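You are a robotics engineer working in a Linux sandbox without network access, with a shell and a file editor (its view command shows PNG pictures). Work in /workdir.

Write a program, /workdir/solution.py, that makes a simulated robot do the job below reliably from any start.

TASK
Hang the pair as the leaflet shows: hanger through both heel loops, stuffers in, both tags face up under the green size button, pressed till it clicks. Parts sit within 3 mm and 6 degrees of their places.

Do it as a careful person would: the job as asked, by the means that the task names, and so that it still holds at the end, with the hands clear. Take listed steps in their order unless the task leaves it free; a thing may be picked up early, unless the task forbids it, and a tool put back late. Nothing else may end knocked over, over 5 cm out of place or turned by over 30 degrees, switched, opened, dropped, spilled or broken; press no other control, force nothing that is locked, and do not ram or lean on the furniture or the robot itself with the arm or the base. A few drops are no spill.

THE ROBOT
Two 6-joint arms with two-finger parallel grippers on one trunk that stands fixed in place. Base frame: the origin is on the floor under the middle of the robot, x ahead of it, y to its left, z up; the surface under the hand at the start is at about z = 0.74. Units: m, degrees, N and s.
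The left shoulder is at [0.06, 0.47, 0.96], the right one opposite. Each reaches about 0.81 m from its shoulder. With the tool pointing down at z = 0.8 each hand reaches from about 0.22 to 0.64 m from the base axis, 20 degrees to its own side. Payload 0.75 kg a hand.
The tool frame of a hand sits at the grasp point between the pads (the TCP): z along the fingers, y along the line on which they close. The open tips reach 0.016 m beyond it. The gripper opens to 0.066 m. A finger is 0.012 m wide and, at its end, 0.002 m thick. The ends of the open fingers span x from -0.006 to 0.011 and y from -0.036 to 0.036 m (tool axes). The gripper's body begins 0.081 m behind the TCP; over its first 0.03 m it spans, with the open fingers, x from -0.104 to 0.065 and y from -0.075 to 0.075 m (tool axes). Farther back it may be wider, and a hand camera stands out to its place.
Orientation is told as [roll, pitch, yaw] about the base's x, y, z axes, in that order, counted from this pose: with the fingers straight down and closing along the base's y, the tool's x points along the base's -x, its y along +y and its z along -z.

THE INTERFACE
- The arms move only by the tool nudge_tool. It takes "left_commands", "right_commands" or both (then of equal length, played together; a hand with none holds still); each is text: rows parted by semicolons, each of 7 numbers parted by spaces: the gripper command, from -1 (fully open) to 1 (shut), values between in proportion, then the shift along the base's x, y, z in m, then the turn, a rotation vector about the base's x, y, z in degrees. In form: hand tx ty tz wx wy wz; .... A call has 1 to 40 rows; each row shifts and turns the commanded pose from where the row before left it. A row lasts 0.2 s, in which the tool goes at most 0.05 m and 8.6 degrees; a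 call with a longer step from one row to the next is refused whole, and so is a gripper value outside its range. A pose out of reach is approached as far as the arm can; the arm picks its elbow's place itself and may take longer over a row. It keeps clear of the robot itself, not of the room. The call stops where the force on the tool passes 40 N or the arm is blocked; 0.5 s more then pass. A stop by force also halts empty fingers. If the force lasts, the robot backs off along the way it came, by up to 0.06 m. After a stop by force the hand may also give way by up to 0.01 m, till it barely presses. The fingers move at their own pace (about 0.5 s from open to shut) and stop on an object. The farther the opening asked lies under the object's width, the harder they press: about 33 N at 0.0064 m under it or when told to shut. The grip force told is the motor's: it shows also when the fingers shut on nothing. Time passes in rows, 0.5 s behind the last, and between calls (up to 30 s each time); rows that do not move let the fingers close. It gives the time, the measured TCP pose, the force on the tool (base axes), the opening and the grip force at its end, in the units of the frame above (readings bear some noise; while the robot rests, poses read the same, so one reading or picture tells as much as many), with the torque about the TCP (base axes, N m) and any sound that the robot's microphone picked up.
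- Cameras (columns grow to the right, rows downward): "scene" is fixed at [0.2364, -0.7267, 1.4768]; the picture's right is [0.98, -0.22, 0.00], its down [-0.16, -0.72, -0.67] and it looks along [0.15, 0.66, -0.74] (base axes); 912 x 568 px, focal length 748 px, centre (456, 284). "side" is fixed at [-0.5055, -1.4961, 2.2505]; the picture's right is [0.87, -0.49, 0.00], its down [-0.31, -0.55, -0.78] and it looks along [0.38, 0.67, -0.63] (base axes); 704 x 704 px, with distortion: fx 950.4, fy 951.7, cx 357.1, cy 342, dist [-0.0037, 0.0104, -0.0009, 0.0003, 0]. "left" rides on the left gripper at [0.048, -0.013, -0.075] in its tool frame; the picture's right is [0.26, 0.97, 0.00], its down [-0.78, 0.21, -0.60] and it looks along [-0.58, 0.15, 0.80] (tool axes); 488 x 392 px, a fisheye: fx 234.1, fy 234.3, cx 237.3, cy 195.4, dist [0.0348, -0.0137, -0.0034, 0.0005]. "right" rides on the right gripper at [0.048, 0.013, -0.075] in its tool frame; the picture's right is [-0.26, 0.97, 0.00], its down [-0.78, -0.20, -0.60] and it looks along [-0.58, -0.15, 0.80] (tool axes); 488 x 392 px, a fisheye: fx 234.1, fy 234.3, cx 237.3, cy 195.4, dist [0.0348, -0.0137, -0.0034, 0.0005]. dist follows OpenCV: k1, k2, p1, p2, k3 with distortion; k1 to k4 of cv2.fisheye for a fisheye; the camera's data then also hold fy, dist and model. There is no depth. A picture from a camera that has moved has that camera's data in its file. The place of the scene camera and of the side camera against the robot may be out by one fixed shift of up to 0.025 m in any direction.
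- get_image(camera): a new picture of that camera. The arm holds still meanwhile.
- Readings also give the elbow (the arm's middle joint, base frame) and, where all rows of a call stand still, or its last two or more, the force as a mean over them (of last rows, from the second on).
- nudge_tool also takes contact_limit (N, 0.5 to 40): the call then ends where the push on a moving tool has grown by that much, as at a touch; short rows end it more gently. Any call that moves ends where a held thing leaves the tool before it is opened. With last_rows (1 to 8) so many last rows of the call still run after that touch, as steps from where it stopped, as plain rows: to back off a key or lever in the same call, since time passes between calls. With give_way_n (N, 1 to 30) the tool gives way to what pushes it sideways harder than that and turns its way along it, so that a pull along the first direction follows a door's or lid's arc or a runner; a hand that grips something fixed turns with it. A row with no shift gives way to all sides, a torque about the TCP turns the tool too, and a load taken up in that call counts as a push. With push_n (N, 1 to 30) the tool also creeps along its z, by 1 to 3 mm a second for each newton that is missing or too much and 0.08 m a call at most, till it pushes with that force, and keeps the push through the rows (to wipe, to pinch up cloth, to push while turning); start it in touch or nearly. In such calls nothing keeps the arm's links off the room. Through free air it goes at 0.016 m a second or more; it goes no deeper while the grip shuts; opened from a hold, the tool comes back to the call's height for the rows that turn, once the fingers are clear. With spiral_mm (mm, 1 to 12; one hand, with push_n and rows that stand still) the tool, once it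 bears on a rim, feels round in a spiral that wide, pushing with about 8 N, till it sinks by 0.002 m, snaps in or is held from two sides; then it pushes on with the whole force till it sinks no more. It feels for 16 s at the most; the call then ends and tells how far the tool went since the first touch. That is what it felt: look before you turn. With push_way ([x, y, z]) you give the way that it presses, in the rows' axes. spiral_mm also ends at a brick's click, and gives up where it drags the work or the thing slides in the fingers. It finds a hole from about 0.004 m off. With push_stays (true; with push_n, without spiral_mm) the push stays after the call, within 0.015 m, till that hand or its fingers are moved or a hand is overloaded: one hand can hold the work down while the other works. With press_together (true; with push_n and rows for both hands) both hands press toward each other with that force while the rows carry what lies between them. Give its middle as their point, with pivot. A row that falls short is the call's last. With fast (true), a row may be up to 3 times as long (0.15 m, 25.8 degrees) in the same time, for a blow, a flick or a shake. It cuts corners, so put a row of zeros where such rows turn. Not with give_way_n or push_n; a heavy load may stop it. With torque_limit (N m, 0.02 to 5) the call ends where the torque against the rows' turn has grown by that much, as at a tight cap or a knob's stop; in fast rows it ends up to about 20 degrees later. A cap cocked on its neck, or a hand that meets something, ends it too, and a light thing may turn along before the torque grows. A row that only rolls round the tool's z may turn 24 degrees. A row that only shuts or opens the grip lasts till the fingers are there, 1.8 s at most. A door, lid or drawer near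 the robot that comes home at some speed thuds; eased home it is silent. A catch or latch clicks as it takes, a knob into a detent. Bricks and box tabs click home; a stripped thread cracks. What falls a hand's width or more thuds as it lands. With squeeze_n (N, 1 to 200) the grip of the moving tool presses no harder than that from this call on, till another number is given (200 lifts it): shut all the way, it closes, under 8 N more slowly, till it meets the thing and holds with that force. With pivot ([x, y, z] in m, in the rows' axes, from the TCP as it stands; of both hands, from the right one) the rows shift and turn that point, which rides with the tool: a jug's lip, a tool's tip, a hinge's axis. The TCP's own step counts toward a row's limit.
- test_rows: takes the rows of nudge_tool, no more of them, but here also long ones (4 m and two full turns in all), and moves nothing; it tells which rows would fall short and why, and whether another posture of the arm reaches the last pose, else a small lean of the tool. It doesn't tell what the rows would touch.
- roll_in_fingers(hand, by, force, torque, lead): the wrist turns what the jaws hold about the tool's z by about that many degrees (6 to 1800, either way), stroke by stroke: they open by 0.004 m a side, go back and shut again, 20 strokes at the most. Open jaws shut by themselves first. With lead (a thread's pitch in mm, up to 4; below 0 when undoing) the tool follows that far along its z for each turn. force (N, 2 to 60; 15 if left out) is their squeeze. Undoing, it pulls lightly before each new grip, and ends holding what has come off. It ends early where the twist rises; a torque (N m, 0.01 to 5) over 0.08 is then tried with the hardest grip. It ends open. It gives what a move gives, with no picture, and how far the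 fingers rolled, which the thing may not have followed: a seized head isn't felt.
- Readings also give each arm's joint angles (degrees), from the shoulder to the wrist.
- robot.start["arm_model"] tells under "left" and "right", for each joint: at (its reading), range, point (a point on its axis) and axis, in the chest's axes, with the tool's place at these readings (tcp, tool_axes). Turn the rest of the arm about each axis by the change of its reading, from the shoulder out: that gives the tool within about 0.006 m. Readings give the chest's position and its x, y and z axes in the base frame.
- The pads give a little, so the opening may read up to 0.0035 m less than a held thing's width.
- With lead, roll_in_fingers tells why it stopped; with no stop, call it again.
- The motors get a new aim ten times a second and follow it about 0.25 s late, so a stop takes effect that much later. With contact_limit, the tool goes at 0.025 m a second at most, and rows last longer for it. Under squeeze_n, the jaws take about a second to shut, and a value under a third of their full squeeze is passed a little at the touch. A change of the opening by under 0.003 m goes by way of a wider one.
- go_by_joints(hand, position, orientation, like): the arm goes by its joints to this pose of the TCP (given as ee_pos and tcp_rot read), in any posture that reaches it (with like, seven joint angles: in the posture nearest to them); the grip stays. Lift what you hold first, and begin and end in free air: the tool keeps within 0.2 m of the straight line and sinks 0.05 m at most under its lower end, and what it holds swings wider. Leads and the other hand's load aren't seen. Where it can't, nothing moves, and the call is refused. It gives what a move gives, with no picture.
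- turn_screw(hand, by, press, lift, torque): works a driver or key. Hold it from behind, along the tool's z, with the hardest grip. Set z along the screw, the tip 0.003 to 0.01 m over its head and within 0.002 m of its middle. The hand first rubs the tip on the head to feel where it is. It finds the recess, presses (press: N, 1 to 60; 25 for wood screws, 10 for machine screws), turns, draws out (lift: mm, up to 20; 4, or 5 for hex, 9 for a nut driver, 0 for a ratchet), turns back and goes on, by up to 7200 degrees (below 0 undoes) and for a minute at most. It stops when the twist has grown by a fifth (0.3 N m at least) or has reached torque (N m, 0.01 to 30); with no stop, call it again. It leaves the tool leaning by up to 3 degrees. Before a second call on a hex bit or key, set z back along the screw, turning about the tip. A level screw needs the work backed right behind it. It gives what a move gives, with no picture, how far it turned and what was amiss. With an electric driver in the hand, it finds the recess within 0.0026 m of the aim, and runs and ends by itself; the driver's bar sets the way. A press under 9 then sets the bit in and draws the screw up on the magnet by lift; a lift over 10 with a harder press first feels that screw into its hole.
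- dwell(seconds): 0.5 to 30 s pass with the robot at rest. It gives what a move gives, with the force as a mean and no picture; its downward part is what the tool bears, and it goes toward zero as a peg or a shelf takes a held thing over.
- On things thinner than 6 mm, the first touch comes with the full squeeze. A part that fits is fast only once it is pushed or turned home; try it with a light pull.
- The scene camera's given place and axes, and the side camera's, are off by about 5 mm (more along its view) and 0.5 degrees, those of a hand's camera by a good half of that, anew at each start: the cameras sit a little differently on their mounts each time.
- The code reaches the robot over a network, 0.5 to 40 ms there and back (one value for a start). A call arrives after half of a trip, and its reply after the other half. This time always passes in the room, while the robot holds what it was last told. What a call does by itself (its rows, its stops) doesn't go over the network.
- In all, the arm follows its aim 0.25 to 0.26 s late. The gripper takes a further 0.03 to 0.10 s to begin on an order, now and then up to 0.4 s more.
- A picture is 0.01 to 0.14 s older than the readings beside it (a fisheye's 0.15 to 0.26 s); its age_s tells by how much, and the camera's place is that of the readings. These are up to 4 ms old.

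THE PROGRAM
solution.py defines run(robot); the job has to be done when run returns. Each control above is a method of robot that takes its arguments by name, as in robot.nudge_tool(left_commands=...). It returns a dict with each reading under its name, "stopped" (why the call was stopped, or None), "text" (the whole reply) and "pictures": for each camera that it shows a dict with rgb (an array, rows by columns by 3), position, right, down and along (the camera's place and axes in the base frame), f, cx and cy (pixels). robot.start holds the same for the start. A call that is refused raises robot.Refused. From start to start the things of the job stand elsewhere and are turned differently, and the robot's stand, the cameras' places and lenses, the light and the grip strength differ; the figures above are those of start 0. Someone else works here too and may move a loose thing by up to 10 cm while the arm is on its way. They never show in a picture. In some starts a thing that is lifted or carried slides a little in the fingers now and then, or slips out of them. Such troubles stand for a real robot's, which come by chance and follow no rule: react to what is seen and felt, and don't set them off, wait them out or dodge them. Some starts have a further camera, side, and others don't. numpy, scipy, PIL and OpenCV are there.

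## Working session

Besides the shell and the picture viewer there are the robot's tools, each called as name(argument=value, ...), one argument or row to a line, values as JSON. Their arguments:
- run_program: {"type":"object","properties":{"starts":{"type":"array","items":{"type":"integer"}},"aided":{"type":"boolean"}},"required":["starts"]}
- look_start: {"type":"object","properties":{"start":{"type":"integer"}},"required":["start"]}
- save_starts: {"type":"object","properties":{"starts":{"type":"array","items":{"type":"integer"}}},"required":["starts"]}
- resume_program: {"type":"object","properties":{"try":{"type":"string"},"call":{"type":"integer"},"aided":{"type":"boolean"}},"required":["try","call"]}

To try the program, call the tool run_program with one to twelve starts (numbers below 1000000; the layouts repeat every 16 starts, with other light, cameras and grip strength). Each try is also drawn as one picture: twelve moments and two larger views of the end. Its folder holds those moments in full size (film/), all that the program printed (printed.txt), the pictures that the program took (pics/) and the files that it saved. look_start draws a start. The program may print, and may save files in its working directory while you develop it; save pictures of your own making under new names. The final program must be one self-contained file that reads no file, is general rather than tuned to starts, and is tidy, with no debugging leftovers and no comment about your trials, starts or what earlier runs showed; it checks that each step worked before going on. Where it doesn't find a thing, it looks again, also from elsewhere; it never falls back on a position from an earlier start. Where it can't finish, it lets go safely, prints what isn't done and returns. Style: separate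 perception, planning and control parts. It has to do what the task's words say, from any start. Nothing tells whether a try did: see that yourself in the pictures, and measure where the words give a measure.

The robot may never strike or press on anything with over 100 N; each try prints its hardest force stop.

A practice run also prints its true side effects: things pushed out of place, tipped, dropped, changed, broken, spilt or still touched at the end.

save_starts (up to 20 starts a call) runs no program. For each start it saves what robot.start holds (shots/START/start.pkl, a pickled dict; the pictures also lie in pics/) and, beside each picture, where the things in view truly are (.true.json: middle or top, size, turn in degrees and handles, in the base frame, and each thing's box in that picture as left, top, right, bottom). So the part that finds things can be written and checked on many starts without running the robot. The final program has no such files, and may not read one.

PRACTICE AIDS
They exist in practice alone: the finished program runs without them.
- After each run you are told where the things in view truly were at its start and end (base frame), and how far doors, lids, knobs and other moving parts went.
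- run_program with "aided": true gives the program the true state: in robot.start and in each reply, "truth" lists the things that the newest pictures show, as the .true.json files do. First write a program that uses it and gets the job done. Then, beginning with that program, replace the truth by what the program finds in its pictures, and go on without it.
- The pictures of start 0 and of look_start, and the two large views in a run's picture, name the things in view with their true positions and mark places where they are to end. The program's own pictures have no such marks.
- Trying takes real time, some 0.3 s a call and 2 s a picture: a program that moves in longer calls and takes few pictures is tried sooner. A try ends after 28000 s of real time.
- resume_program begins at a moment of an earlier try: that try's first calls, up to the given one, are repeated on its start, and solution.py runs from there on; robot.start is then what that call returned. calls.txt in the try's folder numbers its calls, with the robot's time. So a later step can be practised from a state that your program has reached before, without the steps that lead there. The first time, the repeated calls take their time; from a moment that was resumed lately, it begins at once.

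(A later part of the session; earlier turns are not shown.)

```bash
cd /workdir/dev; cat mv.py | head -60; cat cmp.py; cat redisc.py; cat debug.py
```

```text
# mv.py RUN:PIC[o] ... raw (or overlay) pictures in a sheet
from cmp import *
ims=[]; W,H=610,490
for a in sys.argv[1:]:
    run,i=a.split(':'); sc,d,pic=restore(run,int(i.rstrip('o'))); s=min(W/pic.width,H/pic.height)
    im=overlay(sc,d['camera'],s) if i.endswith('o') else cv2.resize(pic.rgb,None,fx=s,fy=s,interpolation=cv2.INTER_CUBIC)
    c=np.zeros((H,W,3),np.uint8); c[:im.shape[0],:im.shape[1]]=im[:H,:W]; cv2.putText(c,a[-12:],(5,20),0,.6,(255,255,255),2); ims.append(c)
n=min(3,len(ims)) if len(ims)!=4 else 2
while len(ims)%n: ims.append(0*ims[0])
cv2.imwrite('/workdir/v/o.png',np.vstack([np.hstack(ims[k:k+n]) for k in range(0,len(ims),n)])[...,::-1])
from tl import *
def restore(run,i,when='after'):
    d=pickle.load(open(f'/workdir/runs/{run}/st/{i:03d}.pkl','rb')); st=d[when]
    n=int(run.split('start')[1].split('_')[0])
    base=shot(n%16); base=dict(base); P=dict(base['pictures'])
    if 'side' in st['cams'] and 'side' not in P: P['side']=P['scene']
    base['pictures']={c:P[c] for c in ['left','right']+[c for c in st['cams'] if c not in HANDS]}
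    sc=Scene(base); K={k.name:k for k in [v for v in S.__dict__.values() if isinstance(v,Kind)]+OTHER_BUTTONS}
    fr=sc.belief.frames
    for f,x in zip(fr,st['frames']):
        for k,v in x.items():
            if k=='parent': f.parent=None if v is None else fr[v]
            elif k=='kind':
                if v: f.kind=K[v]
            else: setattr(f,k,v)
    sc.belief.covariance=st['cov'].copy()
    a=sc.table.bare; un=lambda b: np.unpackbits(b)[:a.size].reshape(a.shape)
    sc.table.bare=un(st['bare']).astype(bool)
    sc.table.strange=[(e,un(c)) for e,c in st['strange']] if isinstance(st['strange'],list) else [(np.array([0,0,2.]),un(st['strange']))]
    sc.table.plain=(cv2.dilate(np.uint8(sc.table.support()), np.ones((11, 11))) > 0) & (sc.table.heights() == TABLE_Z)
    data=dict(d['data']); data['rgb']=cv2.imdecode(data['rgb'],1); pic=Picture(data); sc.pictures[d['camera']]=pic
    return sc,d,pic
def overlay(sc,cam,scale=2,things=None):
    pic=sc.pictures[cam]; im=cv2.resize(pic.rgb,None,fx=scale,fy=scale,interpolation=cv2.INTER_CUBIC)
    for t in things or sc.things:
        if not t.found: continue
        v=sc.view(cam,[t]); P=inverse(sc.cameras[cam].pose)@t.pose
        try: o=v.outline(t.kind.mesh,P)
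        except Exception as e: continue
        if not len(o): continue
        o.scan(4); r,wt=o.matches(P,1.3)
        for p,w in zip((o.pixels+.5)*scale-.5,wt): cv2.circle(im,(int(p[0]*16),int(p[1]*16)),16,(255,255,0) if w>0.3 else (255,0,0),-1,cv2.LINE_AA,4)
    return im
if __name__=='__main__':
    run=sys.argv[1]
    if sys.argv[2]=='v':
        ims=[]
        for i in sys.argv[3:]:
            raw=i.endswith('r'); sc,d,pic=restore(run,int(i.rstrip('r')))
            s=2 if d['camera'] in HANDS else 1.07 if d['camera']=='scene' else 1.1
            im=cv2.resize(pic.rgb,None,fx=s,fy=s,interpolation=cv2.INTER_CUBIC) if raw else overlay(sc,d['camera'],s)
            c=np.zeros((784,976,3),np.uint8); c[:im.shape[0],:im.shape[1]]=im[:784,:976]; cv2.putText(c,i,(5,25),0,.9,(255,255,255),2); ims.append(c)
        if len(ims)>1 and len(ims)%2: ims.append(0*ims[0])
        im=ims[0] if len(ims)==1 else np.vstack([np.hstack(ims[k:k+2]) for k in range(0,len(ims),2)])
        cv2.imwrite('/workdir/v/o.png',im[...,::-1]); sys.exit()
    for i in sys.argv[2:]:
        sc,d,pic=restore(run,int(i)); T=d['truth']
        if isinstance(T,dict): T=T['things']
        print('pic',i,d['camera'],'jig',np.round(sc.one(JIG).pose[:3,3]/MM,1),'%.1f'%(yaw_of(sc.one(JIG).pose)/DEG))
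        for t in sc.things:
            c=[x for x in T or [] if x['name']==NAME.get(t.name)]
            if not c: continue
            m=apply(t.pose,[CEN.get(NAME[t.name],0)*MM,0,0]); x=min(c,key=lambda x:np.linalg.norm(np.array(x['centre'][:2])-m[:2]))
            if np.linalg.norm(np.array(x['centre'][:2])-m[:2])<.12: print('  %-12s est'%t.name,np.round(m/MM,1),'%.1f'%(yaw_of(t.pose)/DEG),'true',np.round(np.array(x['centre'][:2])/MM),x['foot_top_z'][0],x['yaw']+90)
# redisc.py: replay every 'discover' of a moved/fallen thing in the given runs with the present code
from cmp import *
import re
def replay(run, verbose=False):
    L=open(f'/workdir/runs/{run}/log.txt').read().split('\n'); last={}; lastpic=0; out=[]
    for k,l in enumerate(L):
        m=re.search(r'pic (\d+) call \d+ (\w+)',l)
        if m: last[m.group(2)]=lastpic=int(m.group(1))
        m=re.search(r"discover (.*) (\[.*\]) (True|False) \[(.*)\] (\S+) tilt (\S+)",l)
        if m and m.group(3)=="True" and lastpic>2 and float(l.split()[0])>30 and 'pic' in L[k-1]:
            name,cams=m.group(1),eval(m.group(2)); old=np.array(m.group(4).split(),float)
            if not all(c in last for c in cams): continue
            sc=restore(run,lastpic)[0]
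            for c in cams:
                d=pickle.load(open(f'/workdir/runs/{run}/st/{last[c]:03d}.pkl','rb')); data=dict(d['data']); data['rgb']=cv2.imdecode(data['rgb'],1); sc.pictures[c]=Picture(data)
            cand=[t for t in sc.things if t.name==name]
            t=min(cand,key=lambda t:np.linalg.norm(t.pose[:3,3]/MM-old)+(0 if not t.found else 20))
            if not t.found: t.leads=[(t.parent,t.local)]
            if verbose:
                ev=sc.evidence
                def e2(thing,mesh,cameras):
                    r=ev(thing,mesh,cameras); ss=[sc.match(n,sc.view(n),thing,mesh,thing.kind.roughness).fit for n in cameras]
                    print('    cand',np.round(thing.pose[:3,3]/MM),np.round(r,1),[(round(f.score,2),round(f.surprise)) for f in ss]); return r
                sc.evidence=e2
            r=sc.discover(t,cams)
            print(run,l.split()[0],name,cams,'was',m.group(3),old,m.group(5),m.group(6),'now',r,np.round(t.pose[:3,3]/MM),'%.0f'%(yaw_of(t.pose)/DEG),'%.0f'%(tilt_of(t.pose)/DEG),flush=True)
if __name__=='__main__':
    for run in sys.argv[1:]: replay(os.path.basename(run), bool(os.environ.get('V')))


# ---------------- development hooks (not part of the final file) ----------------
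import pickle as _pk, time as _tm, traceback as _tb, sys as _sys
np.set_printoptions(suppress=True, linewidth=200, precision=2)
_ONLY = None
_DROP = []
_RNG = np.random.default_rng(int(re.findall(r"\d+", os.getcwd() + "0")[-1]))
_LOG = open('log.txt', 'w') if __name__ != 'sol' else None
_ST = {'clock': 0.0, 'pic': 0, 'call': 0, 'truth': None}
_KINDS = {k.name: k for k in [v for v in list(globals().values()) if isinstance(v, Kind)] + OTHER_BUTTONS}
def _log(*a):
    print('%6.1f' % _ST['clock'], *a, file=_LOG, flush=True)
class _Proxy:
    def __init__(s, r): s.r = r; s.start = r.start; s.Refused = r.Refused
    def nudge_tool(s, **k):
        drop = _ST.pop('drop', None)
        if drop:
            key = drop + '_commands'; rows = k[key].split('; '); n = _RNG.integers(2, max(3, len(rows) - 4)); g = max(-1, 1 - 2 * (_ST['last'][drop + '_finger_gap'] + 0.008) / FULL_GAP)
            k[key] = '; '.join(rows[:n] + ['%.3f ' % g + r.split(' ', 1)[1] for r in rows[n:n + 3]])
            rep = dict(s.r.nudge_tool(**k)); rep['stopped'] = 'TESTDROP row %d of %d at %s' % (n, len(rows), rep[drop + '_ee_pos'])
        else: rep = s.r.nudge_tool(**k)
        _ST['x'] = 0; _ST['clock'] = rep['clock']; _ST['call'] += 1; _ST['last'] = rep
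        extra = [l[:160] for l in rep['text'].split('\n') if l and not l.startswith(('left', 'right', 'clock', 'chest', 'taken', 'stops so far', 'stopped in'))]
        if extra or rep['stopped']: _log('   TEXT', rep['stopped'], extra)
        return rep
    def go_by_joints(s, **k):
        _ST['call'] += 1
        try: rep = s.r.go_by_joints(**k)
        except s.Refused as e: _log('   GOREFUSED', str(e)[:150]); raise
        _ST['clock'] = rep['clock']; _ST['last'] = rep
        if rep['stopped']: _log('   GOSTOP', rep['stopped'])
        return rep
    def get_image(s, **k):
        rep = s.r.get_image(**k); _ST['pic'] += 1; _ST['call'] += 1; _ST['data'] = rep['pictures'][k['camera']]; _ST['truth'] = rep.get('truth'); return rep
def _state(sc):
    fr = sc.belief.frames
    return dict(cov=np.float32(sc.belief.covariance) if False else sc.belief.covariance.copy(), frames=[dict(local=f.local, parent=fr.index(f.parent) if f.parent is not None else None,
        **{k: getattr(f, k) for k in ('readings', 'offsets', 'gap', 'found', 'leftness', 'finger_fits', 'finger_looks', 'may_be_reversed') if hasattr(f, k)}, kind=f.kind.name if hasattr(f, 'kind') else None) for f in fr],
        bare=np.packbits(sc.table.bare), strange=[(e, np.packbits(c)) for e, c in sc.table.strange], cams=list(sc.cameras))
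def _wrap(cls, name):
    def deco(fn):
        old = getattr(cls, name)
        setattr(cls, name, lambda s, *a, **k: fn(old, s, *a, **k))
    return deco
_CEN = {'light blue trainer': 82.3, 'studded hanger': -25.7, 'kraft tag': -19.9, 'barcode tag': -19.9}
if _LOG:
    os.makedirs('st', exist_ok=True)
    @_wrap(Job, 'look')
    def _(old, s, camera, *watched):
        before = _state(s.scene); t0 = _tm.process_time(); out = old(s, camera, *watched); d = dict(_ST['data'])
        d['rgb'] = cv2.imencode('.png', d['rgb'])[1]
        _pk.dump(dict(before=before, after=_state(s.scene), camera=camera, data=d, truth=_ST['truth'], watched=[s.scene.things.index(t) for t in watched]), open('st/%03d.pkl' % _ST['pic'], 'wb'))
        _log('  pic', _ST['pic'], 'call', _ST['call'], camera, '%.1fs' % (_tm.process_time() - t0), ' '.join('%s%s:%.2f/%d/%.0f%s' % ('*' * (t in watched), t.name[:3], x.fit.merit, x.fit.count, x.fit.surprise, '' if x.good else '!!' if x.refuted else '!') for t, x in out.items() if x.fit.count or t in watched))
        for t in watched:
            if t.kind is HANGER and not t.held and t.parent: _log('     hanger', t.local[:3, 3] / MM, '%.1f' % (yaw_of(t.local) / DEG))
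            if t.held:
                g = s.__dict__.get('_grasp'); e = twist_between(inverse(g.pose), t.local); tip = FINGERTIP - t.local[:3, 3]
                _log('     in hand', (e[:3] + np.cross(e[3:], tip)) / MM, e[3:] / DEG, 'gap %.1f' % (t.parent.gap / MM))
        return out
    @_wrap(Arm, 'follow')
    def _(old, s, path, learn=True):
        q0 = s.readings; load = s.scene.load_of(s.tool)
        if load and len(path) > 9 and load.name.split()[-1] in _DROP and _RNG.random() < 0.6: _DROP.remove(load.name.split()[-1]); _ST['drop'] = s.hand
        try: old(s, path, learn)
        finally:
            e = twist_between(s.tool.pose_at(path[-1]), s.tool.pose); m = twist_between(s.tool.pose_at(q0), s.tool.pose_at(path[-1]))
            _log('    mv', s.hand[0], 'n%d %.1fmm' % (len(path), np.linalg.norm(m[:3]) / MM), 'err', np.round(e[:3] / MM, 1), np.round(e[3:] / DEG, 1), 'dq', np.clip((path[-1] - q0) / DEG, -9, 9), 'qe', (s.readings - path[-1]) / DEG, 'trim', s.trim[:, 1:3].ravel() / DEG, 'el %.0f' % (s.readings[2] / DEG), 'F', _ST['last'][s.hand + '_contact_force'])
    @_wrap(Arm, 'push_down')
    def _(old, s, f):
        p = s.tool.pose; old(s, f); e = twist_between(p, s.tool.pose); _log('    push', f, e[:3] / MM, e[3:] / DEG, _ST['last'][s.hand + '_contact_force'])
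    @_wrap(Arm, 'shut')
    def _(old, s, f):
        old(s, f); _log('  shut', f, 'gap %.1f' % (s.tool.gap / MM), _ST['last'][s.hand + '_gripper_force'])
    @_wrap(Job, 'steer')
    def _(old, s, arm, aim, *a):
        try: old(s, arm, aim, *a)
        finally: e = twist_between(aim(), arm.tool.pose); _log('   steered', e[:3] / MM, e[3:] / DEG)
    @_wrap(Job, 'carry_out')
    def _(old, s, c, step):
        T = c.grasp.pose; s._grasp = c.grasp
        msg = 'CARRY %s %s %s tip %s lean %.0f%s roll %.0f cost %.1f from %s %.0f to %s %.0f call %d' % (c.thing.name, c.tool.hand, 'final' if c.goal.base else 'aside', np.round(apply(T, FINGERTIP) / MM), math.degrees(math.acos(min(1, -T[2, 2]))), 'c' if T[2, 0] < -1e-3 else 'b', math.degrees(math.asin(T[2, 1])), c.cost, np.round(c.thing.pose[:3, 3] / MM), yaw_of(c.thing.pose) / DEG, np.round(c.goal.pose[:3, 3] / MM), yaw_of(c.goal.pose) / DEG, _ST['call'])
        _log(msg)
        old(s, c, step)
        m = c.goal.miss(c.thing); _log('PLACED', c.thing.name, '%.1f mm %.1f %.1f deg' % (m[0] / MM, m[1] / DEG, m[2] / DEG), (inverse(c.goal.pose) @ c.thing.pose)[:3, 3] / MM)
    @_wrap(Scene, 'discover')
    def _(old, s, thing, cams):
        r = old(s, thing, cams); _log('  discover', thing.name, cams, r, np.round(thing.pose[:3, 3] / MM), '%.0f' % (yaw_of(thing.pose) / DEG), 'tilt %.0f' % (tilt_of(thing.pose) / DEG)); return r
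    @_wrap(Job, 'bring')
    def _(old, s, arm, thing, goal, check):
        try: old(s, arm, thing, goal, check)
        except Setback as e: _log('  BRINGFAIL', e); raise
        m = goal.miss(thing); _log('  brought', thing.name, '%.1f mm %.1f %.1f deg' % (m[0] / MM, m[1] / DEG, m[2] / DEG), (inverse(goal.pose) @ thing.pose)[:3, 3] / MM, 'el %.0f' % (arm.readings[2] / DEG))
    @_wrap(Job, 'square_up')
    def _(old, s, arm, h):
        old(s, arm, h); _log('  SQUARED %.1f' % (yaw_of(inverse(s.scene.one(JIG).pose) @ h.pose) / DEG))
    @_wrap(Job, 'advance')
    def _(old, s, step):
        try: old(s, step)
        except Setback as e: _log('SETBACK', step.kind.name, ':', e); raise
    @_wrap(Job, 'unload')
    def _(old, s, arm, thing, step):
        _log('UNLOAD', thing.name)
        try: old(s, arm, thing, step)
        except Setback as e: _log('UNLOADFAIL', e); raise
    @_wrap(Scene, 'weigh_ends')
    def _(old, s, cam, t):
        r = old(s, cam, t); _log('  ENDS', t.name, r); return r
    @_wrap(Scene, 'refind_load')
    def _(old, s, tool, m):
        r = old(s, tool, m); _log('  REFIND', r); return r
    if _ONLY:
        _ls = leaflet_steps
        leaflet_steps = lambda: [x for i, x in enumerate(_ls()) if i in _ONLY]
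    _run = run
    def run(robot):
        try: _run(_Proxy(robot))
        except Exception: _log('EXC', _tb.format_exc()); print(_tb.format_exc()[-300:])
```

```bash
cd /workdir/dev; python mv.py 037_start1045:107o 037_start1045:108o 037_start1045:109o 037_start1045:110o 037_start1045:111o 037_start1045:116o 037_start1045:117o 037_start1045:122o 037_start1045:125o
```

```text
(no output)
```

View /workdir/v/o.png

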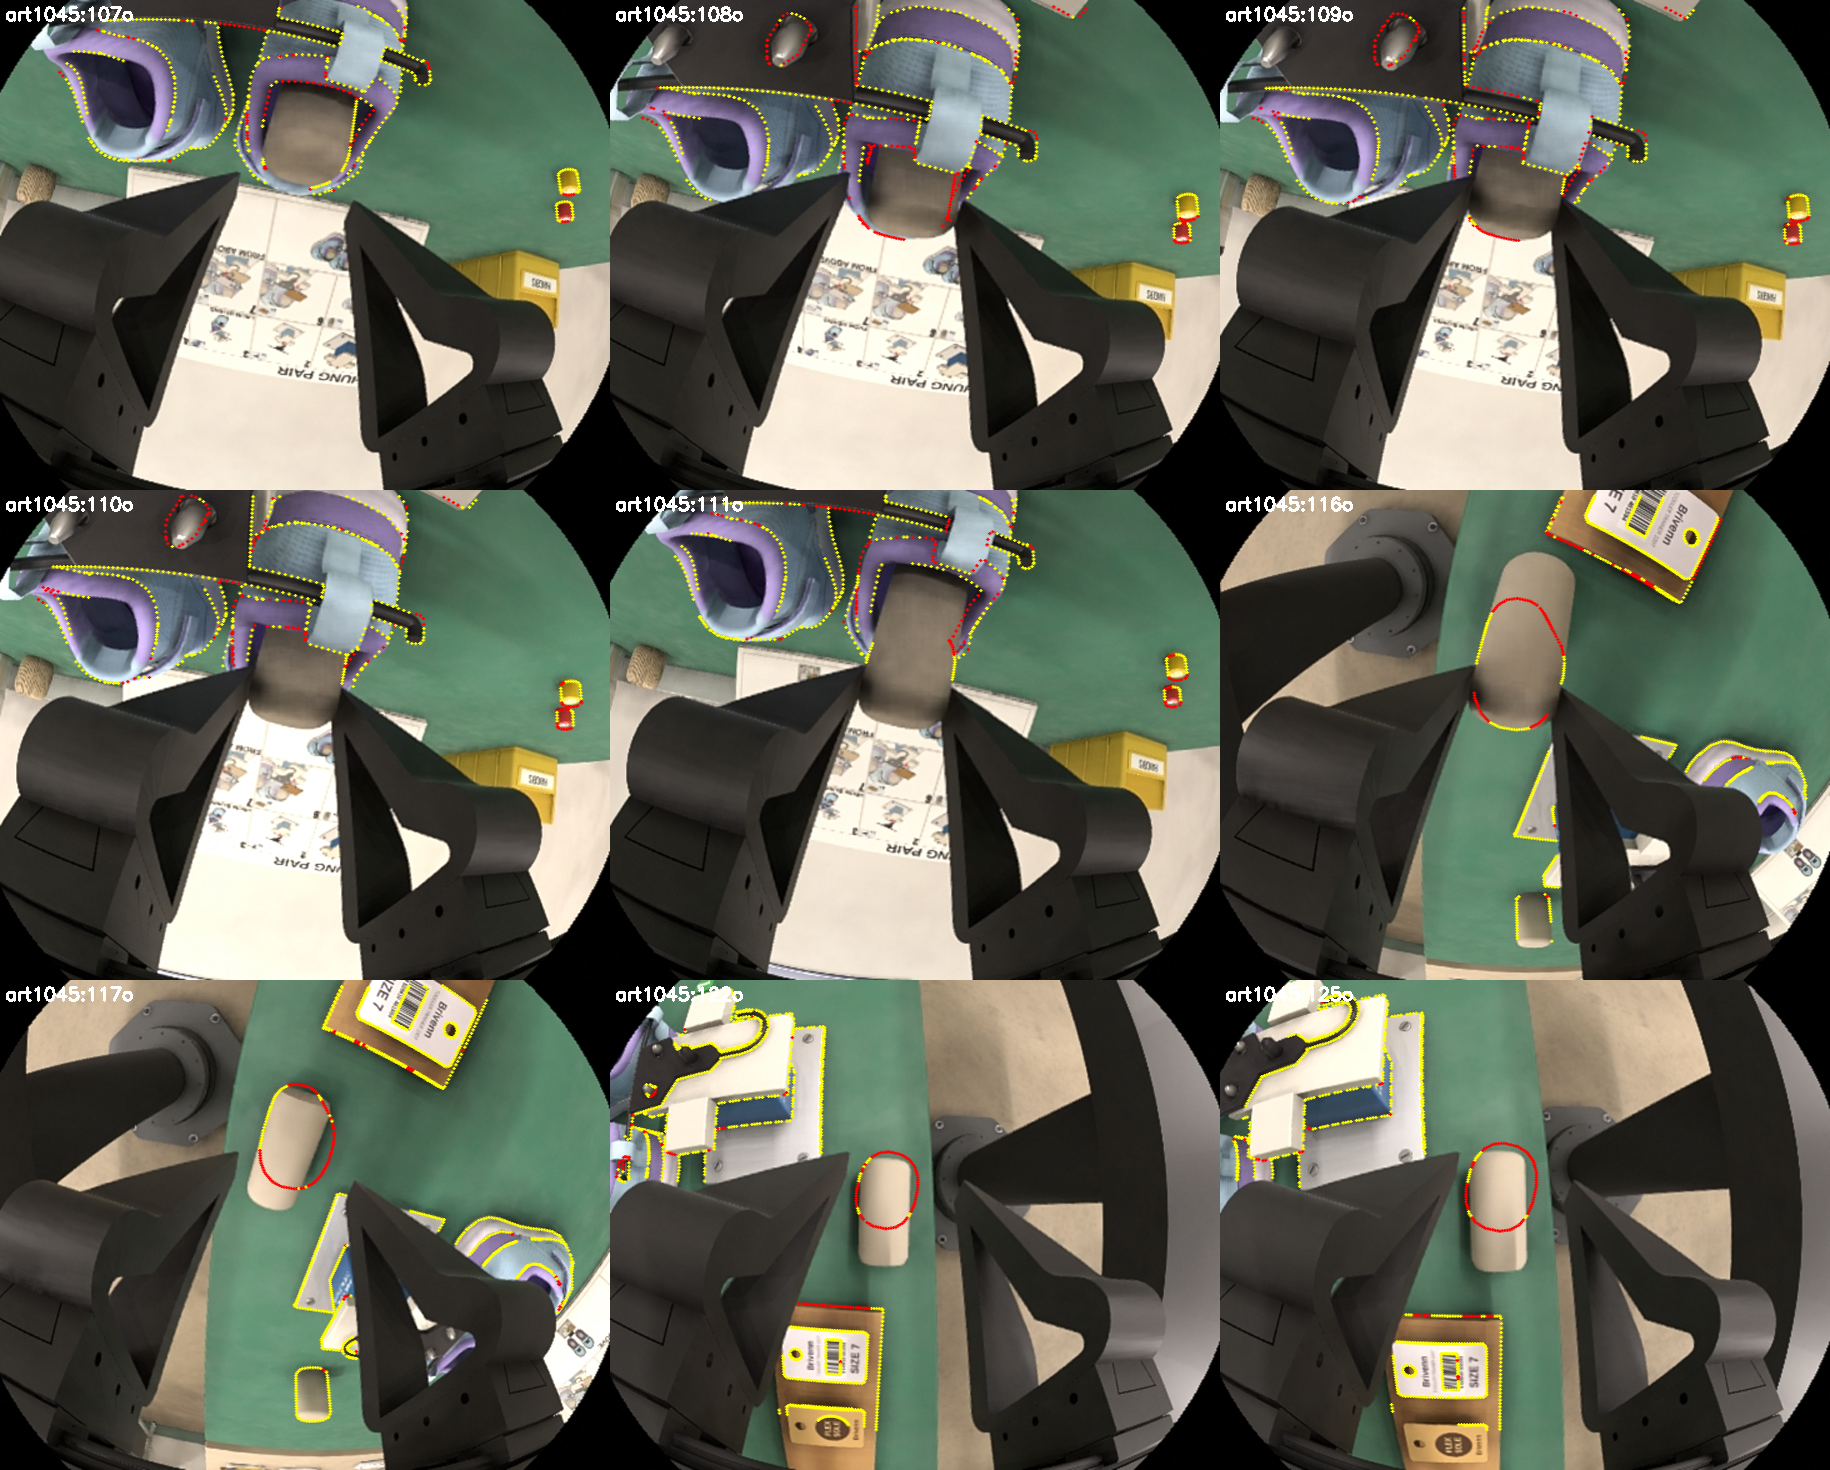

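```bash
cd /workdir/dev; V=1 python redisc.py 037_start1045 2>&1 | cut -c1-200 | head -70
```

```text
    cand [ 611. -297.  742.] [7.8 8.4 6.9] [(np.float64(0.67), 2), (np.float64(0.72), 0), (np.float64(0.64), 1)]
037_start1045 137.8 left shoe ['right', 'scene', 'side'] was True [ 611. -300.  740.] 175 0 now True [ 611. -300.  740.] 175 0
    cand [360. 100. 741.] [-0.1  3.1 -0.1] [(np.float64(0.24), 5), (np.float64(0.66), 0), (np.float64(0.24), 3)]
    cand [358.  96. 740.] [-0.6  2.9  1.1] [(np.float64(0.19), 1), (np.float64(0.64), 7), (np.float64(0.41), 9)]
    cand [358.  73. 740.] [0.4 1.6 2.4] [(np.float64(0.29), 11), (np.float64(0.58), 18), (np.float64(0.56), 3)]
    cand [363. 173. 763.] [1.7 1.1 0.2] [(np.float64(0.41), 0), (np.float64(0.41), 12), (np.float64(0.29), 5)]
    cand [360. 105. 748.] [-0.1  3.   0. ] [(np.float64(0.24), 6), (np.float64(0.64), 0), (np.float64(0.25), 2)]
    cand [412.  52. 752.] [-0.3  0.2] [(np.float64(0.18), 12), (np.float64(0.28), 1), (0.0, 0)]
037_start1045 440.4 stuffer ['left', 'scene', 'side'] was True [358.  73. 740.] 75 0 now True [358.  73. 740.] 75 0
    cand [355.  76. 740.] [-0.6 -0.1  2.6] [(np.float64(0.19), 2), (np.float64(0.22), 0), (np.float64(0.59), 0)]
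    cand [359.  97. 740.] [-0.8  2.1  0.1] [(np.float64(0.17), 3), (np.float64(0.68), 1), (np.float64(0.26), 4)]
    cand [357.  73. 740.] [-0.5 -0.1  2.2] [(np.float64(0.2), 2), (np.float64(0.23), 0), (np.float64(0.54), 3)]
037_start1045 464.2 stuffer ['left', 'scene', 'side'] was True [357.  73. 740.] 74 0 now True [355.  77. 739.] 79 7
    cand [360.  94. 736.] [-0.7  3.   0.6] [(np.float64(0.18), 10), (np.float64(0.68), 1), (np.float64(0.38), 2)]
    cand [357.  97. 740.] [-0.8  2.9  0.6] [(np.float64(0.18), 2), (np.float64(0.64), 5), (np.float64(0.35), 1)]
    cand [357.  73. 740.] [0.  1.9 1.9] [(np.float64(0.25), 5), (np.float64(0.58), 17), (np.float64(0.52), 1)]
    cand [360. 107. 750.] [-1.1  3.4  0.4] [(np.float64(0.15), 3), (np.float64(0.69), 0), (np.float64(0.33), 0)]
    cand [378. 155. 765.] [ 1.4 -0.7  3.1] [(np.float64(0.4), 1), (np.float64(0.14), 4), (np.float64(0.72), 1)]
037_start1045 485.8 stuffer ['left', 'scene', 'side'] was True [357.  73. 740.] 62 0 now True [357.  73. 740.] 62 0
    cand [355.  75. 739.] [-0.4 -0.3  2.5] [(np.float64(0.31), 23), (np.float64(0.21), 2), (np.float64(0.59), 0)]
    cand [358.  96. 740.] [-0.7  2.5  1. ] [(np.float64(0.19), 4), (np.float64(0.58), 7), (np.float64(0.41), 13)]
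    cand [357.  73. 740.] [-0.8  1.2  2.3] [(np.float64(0.19), 17), (np.float64(0.52), 18), (np.float64(0.55), 3)]
    cand [403. -13. 828.] [ 2.  -0.5] [(np.float64(0.74), 0), (0.0, 0), (np.float64(0.19), 2)]
    cand [360. 106. 749.] [ 0.2  2.7 -0.4] [(np.float64(0.28), 17), (np.float64(0.6), 0), (np.float64(0.19), 0)]
    cand [365. 152. 768.] [-1.2  1.8] [(0.0, 0), (np.float64(0.07), 2), (np.float64(0.51), 0)]
037_start1045 515.0 stuffer ['left', 'scene', 'side'] was True [357.  73. 740.] 74 0 now True [357.  73. 740.] 74 0
    cand [355.  76. 740.] [-1.5  2.7] [(np.float64(0.14), 4), (0.0, 0), (np.float64(0.6), 0)]
    cand [357.  73. 740.] [-1.5  2.4] [(np.float64(0.13), 1), (0.0, 0), (np.float64(0.56), 3)]
    cand [399.   4. 832.] [ 2.7 -0.3] [(np.float64(0.65), 0), (0.0, 0), (np.float64(0.21), 16)]
    cand [378. 159. 749.] [-1.9 -0.9  1.5] [(np.float64(0.04), 6), (np.float64(0.1), 3), (np.float64(0.49), 0)]
037_start1045 536.2 stuffer ['left', 'scene', 'side'] was True [399.   4. 832.] 118 88 now True [399.   4. 832.] 118 88
    cand [358.  96. 740.] [ 2.5  0.7 -0.6] [(np.float64(0.58), 7), (np.float64(0.36), 5), (np.float64(0.11), 3)]
    cand [357.  73. 740.] [1.3 2. ] [(np.float64(0.49), 17), (np.float64(0.53), 2), (0.0, 0)]
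    cand [467. -54. 736.] [ 2.2 -0.7 -1.1] [(np.float64(0.79), 0), (np.float64(0.12), 1), (np.float64(0.07), 7)]
    cand [358.  67. 745.] [-1.   1.3] [(np.float64(0.12), 0), (np.float64(0.43), 0), (0.0, 0)]
037_start1045 563.6 stuffer ['scene', 'side', 'right'] was True [357.  73. 740.] 73 0 now True [357.  73. 740.] 73 0
    cand [360.  95. 735.] [-0.7  2.7  1. ] [(np.float64(0.18), 2), (np.float64(0.64), 0), (np.float64(0.45), 4)]
    cand [356.  95. 740.] [-0.8  2.6  0.8] [(np.float64(0.17), 2), (np.float64(0.6), 5), (np.float64(0.39), 1)]
    cand [357.  73. 740.] [-0.6  1.6  1.9] [(np.float64(0.18), 8), (np.float64(0.52), 16), (np.float64(0.54), 2)]
    cand [360. 106. 750.] [-0.9  3.   0.5] [(np.float64(0.16), 10), (np.float64(0.64), 0), (np.float64(0.34), 1)]
037_start1045 591.5 stuffer ['left', 'scene', 'side'] was True [357.  73. 740.] 68 0 now True [360.  95. 735.] 84 11
    cand [355.  76. 740.] [-0.6 -0.1  2.6] [(np.float64(0.19), 2), (np.float64(0.23), 1), (np.float64(0.59), 0)]
    cand [358.  97. 740.] [-0.8  2.   0.1] [(np.float64(0.17), 4), (np.float64(0.62), 1), (np.float64(0.27), 4)]
    cand [357.  73. 740.] [-0.6  0.2  2.3] [(np.float64(0.19), 2), (np.float64(0.29), 1), (np.float64(0.55), 3)]
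    cand [375. 181. 765.] [2.6 1.5 0.9] [(np.float64(0.5), 2), (np.float64(0.46), 1), (np.float64(0.4), 1)]
    cand [364. 114. 755.] [1.3 1.7 0.5] [(np.float64(0.37), 10), (np.float64(0.58), 0), (np.float64(0.32), 2)]
    cand [378. 160. 749.] [ 0.3 -0.7  1.4] [(np.float64(0.28), 1), (np.float64(0.12), 3), (np.float64(0.49), 0)]
037_start1045 620.1 stuffer ['left', 'scene', 'side'] was True [376. 183. 762.] 86 94 now True [376. 183. 762.] 86 94
    cand [357.  73. 740.] [ 1.6 -0.4] [(0.0, 0), (np.float64(0.45), 3), (np.float64(0.15), 3)]
    cand [361.  98. 740.] [-0.5  1.8] [(0.0, 0), (np.float64(0.18), 3), (np.float64(0.54), 2)]
    cand [390. 244. 742.] [ 1.6  0.9 -1.2] [(np.float64(0.57), 0), (np.float64(0.43), 15), (np.float64(0.14), 1)]
037_start1045 648.8 stuffer ['scene', 'side', 'left'] was True [361.  98. 740.] 106 0 now True [361.  98. 740.] 106 0
    cand [360.  97. 740.] [1.1 2.1 0. ] [(np.float64(0.35), 10), (np.float64(0.69), 0), (np.float64(0.25), 4)]
    cand [356.  73. 740.] [-1.1  1.7] [(np.float64(0.15), 8), (0.0, 0), (np.float64(0.47), 2)]
    cand [408.  15. 827.] [-0.5  0.8  0.3] [(np.float64(0.2), 12), (np.float64(0.42), 0), (np.float64(0.28), 8)]
    cand [357.  74. 741.] [-1.2  1.9] [(np.float64(0.15), 4), (0.0, 0), (np.float64(0.5), 2)]
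037_start1045 676.6 stuffer ['left', 'scene', 'side'] was True [360. 101. 750.] 97 7 now True [361.  96. 738.] 95 7
    cand [360. 106. 749.] [-1.3  3.3  0.4] [(np.float64(0.14), 1), (np.float64(0.68), 0), (np.float64(0.32), 1)]
    cand [357.  94. 740.] [-1.   3.1  0.9] [(np.float64(0.14), 13), (np.float64(0.66), 6), (np.float64(0.39), 3)]
    cand [357.  73. 740.] [0.5 1.7 1.5] [(np.float64(0.3), 14), (np.float64(0.56), 17), (np.float64(0.46), 2)]
    cand [360. 105. 749.] [-1.3  3.2  0.4] [(np.float64(0.14), 1), (np.float64(0.68), 0), (np.float64(0.33), 0)]
    cand [411.  52. 751.] [0.3] [(0.0, 0), (np.float64(0.29), 3), (0.0, 0)]
037_start1045 711.6 stuffer ['left', 'scene', 'side'] was True [357.  73. 740.] 65 0 now True [357.  73. 740.] 65 0
    cand [360.  95. 735.] [-0.6  2.8  1.2] [(np.float64(0.19), 3), (np.float64(0.66), 0), (np.float64(0.46), 7)]
    cand [357.  94. 740.] [-0.7  2.8  0.8] [(np.float64(0.17), 2), (np.float64(0.62), 5), (np.float64(0.38), 3)]
    cand [357.  73. 740.] [-0.8  1.6  1.9] [(np.float64(0.16), 4), (np.float64(0.52), 16), (np.float64(0.53), 2)]
    cand [360. 106. 749.] [-0.7  3.1  0.4] [(np.float64(0.17), 8), (np.float64(0.66), 0), (np.float64(0.32), 1)]
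037_start1045 759.3 stuffer ['left', 'scene', 'side'] was True [361.  95. 735.] 84 11 now True [361.  95. 735.] 84 11
    cand [355.  94. 734.] [1.7 1.5] [(0.0, 0), (np.float64(0.53), 0), (np.float64(0.39), 7)]
    cand [357.  73. 740.] [ 1.7 -0.7] [(0.0, 0), (np.float64(0.47), 3), (np.float64(0.19), 7)]
```

```bash
cd /workdir; cat src/45_detect.py; grep -n "GOOD_MATCH\|SURE_MATCH" src/*.py | head -5
```

```text
# ======================================================================================
# Perception: finding things by their colours
# ======================================================================================

class Grid:
    """Square cells over the part of the table that the arms reach."""

    LOW, HIGH = np.array([0.1, -0.8]), np.array([0.9, 0.8])

    def __init__(self, cell):
        self.cell = cell
        self.shape = tuple(np.round((self.HIGH - self.LOW) / cell).astype(int))

    def centres(self, z):
        return level(self.LOW + (np.argwhere(np.ones(self.shape)) + 0.5) * self.cell, z)

    def index(self, points):
        return tuple(((points[..., axis] - low) / self.cell).clip(0, size - 1).astype(int)
                     for axis, (low, size) in enumerate(zip(self.LOW.tolist(), self.shape)))


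SEARCH_GRID, FINE_GRID = Grid(4 * MM), Grid(2 * MM)


def height_map(bodies):
    """The top of bodies, given as (kind, pose), over the fine grid; zero where there is none."""
    heights = np.zeros(FINE_GRID.shape, np.float32)
    for kind, pose in bodies:
        points = apply(pose, kind.skin)
        np.maximum.at(heights, FINE_GRID.index(points), np.float32(points[:, 2]))
    return heights


def label_materials(view, camera):
    """The likeliest material of each pixel, with the colours taken relative to the table's;
    'unknown' where a body of the view covers it."""
    picture = view.picture
    rows, columns = np.mgrid[1:picture.height:3, 1:picture.width:3]
    pixels = np.c_[columns.ravel(), rows.ravel()]
    rays = picture.rays(pixels)
    depth, material = cast(rays, view.bodies, view.ground)
    covered = (material != MATERIAL["table"]) | ~picture.shows(pixels, 0)
    hits = apply(camera, rays * depth[:, None])
    ahead = ~covered & (np.abs(hits[:, 0] - 0.5) < 0.3) & (np.abs(hits[:, 1]) < 0.6)
    table = PALETTE_FEATURES[MATERIAL["table"]]
    sample = np.vstack([picture.features[rows, columns].reshape(-1, 3)[ahead], table])
    greenest = sample[sample[:, 1] <= np.percentile(sample[:, 1], 35)]
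    shade = np.float32([0.55, 1, 1])
    features = (picture.features - np.median(greenest, axis=0) + table).reshape(-1, 3) * shade
    palette = PALETTE_FEATURES[:MATERIAL["unknown"]] * shade
    closeness = features @ palette.T - 0.5 * np.sum(palette ** 2, axis=1)
    labels = np.uint8(np.argmax(closeness, axis=1).reshape(picture.height, picture.width))
    covered = cv2.resize(np.float32(covered.reshape(rows.shape)), labels.shape[::-1])
    labels[covered > 0] = MATERIAL["unknown"]
    return labels


def labels_at(picture, labels, points):
    """The labels of a picture at points in its camera's frame."""
    pixels = picture.project(points)
    shown = picture.shows(pixels) & (points[:, 2] > 0.03)
    found = np.full(len(points), MATERIAL["unknown"], np.uint8)
    found[shown] = labels[tuple(np.int32(pixels[shown, ::-1] + 0.5).T)]
    return found


def seen_from_above(picture, camera, labels, z):
    """The labels of a picture laid on the level plane at that height."""
    return labels_at(picture, labels, apply(inverse(camera), SEARCH_GRID.centres(z))).reshape(SEARCH_GRID.shape)


def colour_spots(picture, camera, labels, kind, area):
    """Places in an area of the grid where a patch of the kind's colours and size stands out, the
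    plainest first."""
    size = np.ptp(kind.mesh.vertices, axis=0)
    laid = seen_from_above(picture, camera, labels, TABLE_Z + 0.6 * size[2])
    mask = np.float32(kind.wears(laid))
    blur = 0.4 * math.sqrt(size[0] * size[1]) / SEARCH_GRID.cell
    response = cv2.GaussianBlur(mask, (0, 0), blur) - cv2.GaussianBlur(mask, (0, 0), 2.5 * blur)
    peaks = area & (response == cv2.dilate(response, np.ones((int(3 * blur) | 1,) * 2))) & (response > 0.08)
    spots = SEARCH_GRID.centres(TABLE_Z)[peaks.ravel()]
    spots = spots[np.argsort(-response[peaks])]
    return spots[(spots[:, 0] > DECK_EDGE) & (spots[:, 0] < 0.8)]


def poses_at(spot, mesh, stance, period):
    """A mesh in a stance with its middle over a spot, turned in steps small enough for a fit."""
    turns = math.ceil(period * mesh.radius / max(min(0.025, 0.6 * mesh.radius), 0.2 * mesh.radius))
    centred = flat(*-apply(stance, mesh.centre)[:2]) @ stance
    return [flat(*spot[:2], TABLE_Z, yaw) @ centred for yaw in np.arange(turns) * period / turns]


def lowered(kind, pose, heights):
    """The pose in which a part comes to rest on a height map, if it only sinks and tips."""
    points, middle = apply(pose, kind.hull), apply(pose, kind.mesh.centre)
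    lifts = np.maximum(heights[FINE_GRID.index(points)], TABLE_Z) - points[:, 2]
    planes = ConvexHull(np.c_[(points - middle)[:, :2], lifts]).equations
    planes = planes[planes[:, 2] > 0.01]
    *normal, offset = planes[np.argmax(planes[:, 3] / planes[:, 2])]
    return frame(middle - UP * offset / normal[2], rot(np.cross(UP, normal))) @ frame(-middle) @ pose


def landings(kind, spot, heights):
    """Poses near a spot in which a part may lie on top of other things, or lean on them."""
    steps = np.linspace(-0.1, 0.1, 9 if kind.mesh.radius > 0.05 else 13)
    level_poses = [pose for shift in itertools.product(steps, steps) for stance in kind.stances()
                   for pose in poses_at(spot[:2] + shift, kind.mesh, *stance)]
    rested = [(pose, lowered(kind, pose, heights)) for pose in level_poses]
    return [rest for pose, rest in rested if np.abs(rest - pose).max() > 2 * MM and tilt_of(rest @ inverse(pose)) < 0.7]


def fit_near(view, camera, mesh, roughness, poses, sigma):
    """The best fit of a mesh that lies near one of these poses, by deviations in the room's axes."""
    fits = [EdgeFit(view, mesh, inverse(camera) @ pose, spread_about(frame(mesh.centre, pose[:3, :3].T), sigma),
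                    roughness).search() for pose in poses]
    fits.sort(key=lambda fit: -fit.merit)
    return max((fit.refine() for fit in fits[:4 + len(fits) // 12]), key=lambda fit: fit.merit)


class TableMap:
    """Which cells of the table have been seen bare, and for each viewpoint which lay behind
    something strange."""

    TALLEST = 0.3

    def __init__(self):
        self.bare = np.zeros(SEARCH_GRID.shape, bool)
        self.plain = np.ones(SEARCH_GRID.shape, bool)
        self.strange = []

    def add(self, picture, camera, labels):
        laid = seen_from_above(picture, camera, labels, TABLE_Z)
        bare = np.isin(laid, [MATERIAL[name] for name in ("table", "green", "lit green")])
        self.bare |= cv2.erode(np.uint8(bare), np.ones((3, 3))) > 0
        self.strange.append((camera[:3, 3], np.uint8(~bare & (laid != MATERIAL["unknown"]))))
        self._mark_plain()

    def explain(self, points):
        """What lay behind a known body, given by its points, is strange no more."""
        for eye, cells in self.strange:
            shadow = eye + (points - eye) * (eye[2] - TABLE_Z) / np.maximum(eye[2] - points[:, 2:], 0.01)
            outline = cv2.convexHull(np.c_[SEARCH_GRID.index(shadow)[::-1]].astype(np.int32))
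            cv2.fillConvexPoly(cells, outline, 0)
            cv2.polylines(cells, [outline], True, 0, 3)
        self._mark_plain()

    def _mark_plain(self):
        self.plain = (cv2.dilate(np.uint8(self.support()), np.ones((11, 11))) > 0) & (self.heights() == TABLE_Z)

    def support(self):
        """The cells that belong to the table's top."""
        if not self.bare.any():
            return self.bare
        _, patches, stats, _ = cv2.connectedComponentsWithStats(np.uint8(self.bare))
        cells = np.argwhere(patches == 1 + np.argmax(stats[1:, cv2.CC_STAT_AREA]))
        return cv2.fillConvexPoly(np.zeros(self.bare.shape, np.uint8), cv2.convexHull(cells[:, ::-1]), 1) > 0

    def heights(self):
        """A cautious height for whatever else stands on the table or behind it."""
        beyond_edge = np.maximum.accumulate(self.support(), axis=0)
        strange = np.any([cells for _, cells in self.strange], axis=0)
        blocked = cv2.morphologyEx(np.uint8(strange & ~self.bare & beyond_edge), cv2.MORPH_OPEN, np.ones((5, 5)))
        _, patches, stats, _ = cv2.connectedComponentsWithStats(blocked)
        tall = np.minimum(self.TALLEST, 2 * SEARCH_GRID.cell * np.sqrt(stats[:, cv2.CC_STAT_AREA]))
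        return TABLE_Z + np.where(patches > 0, tall[patches], 0)


src/30_camera.py:204:GOOD_MATCH, SURE_MATCH = 0.27, 0.45
src/30_camera.py:330:        if best.merit > SURE_MATCH:
src/50_eyes.py:18:        return self.fit.merit + self.faintness > GOOD_MATCH and self.fit.surprise < 30
src/50_eyes.py:107:            needed = -0.01 if steady.fit.surprise > 16 else 0.04 + 0.5 * max(0, steady.fit.merit - SURE_MATCH)
src/50_eyes.py:120:        if sighting.fit.merit > (GOOD_MATCH if tool.finger_fits else SURE_MATCH - 0.015 * tool.finger_looks):
```

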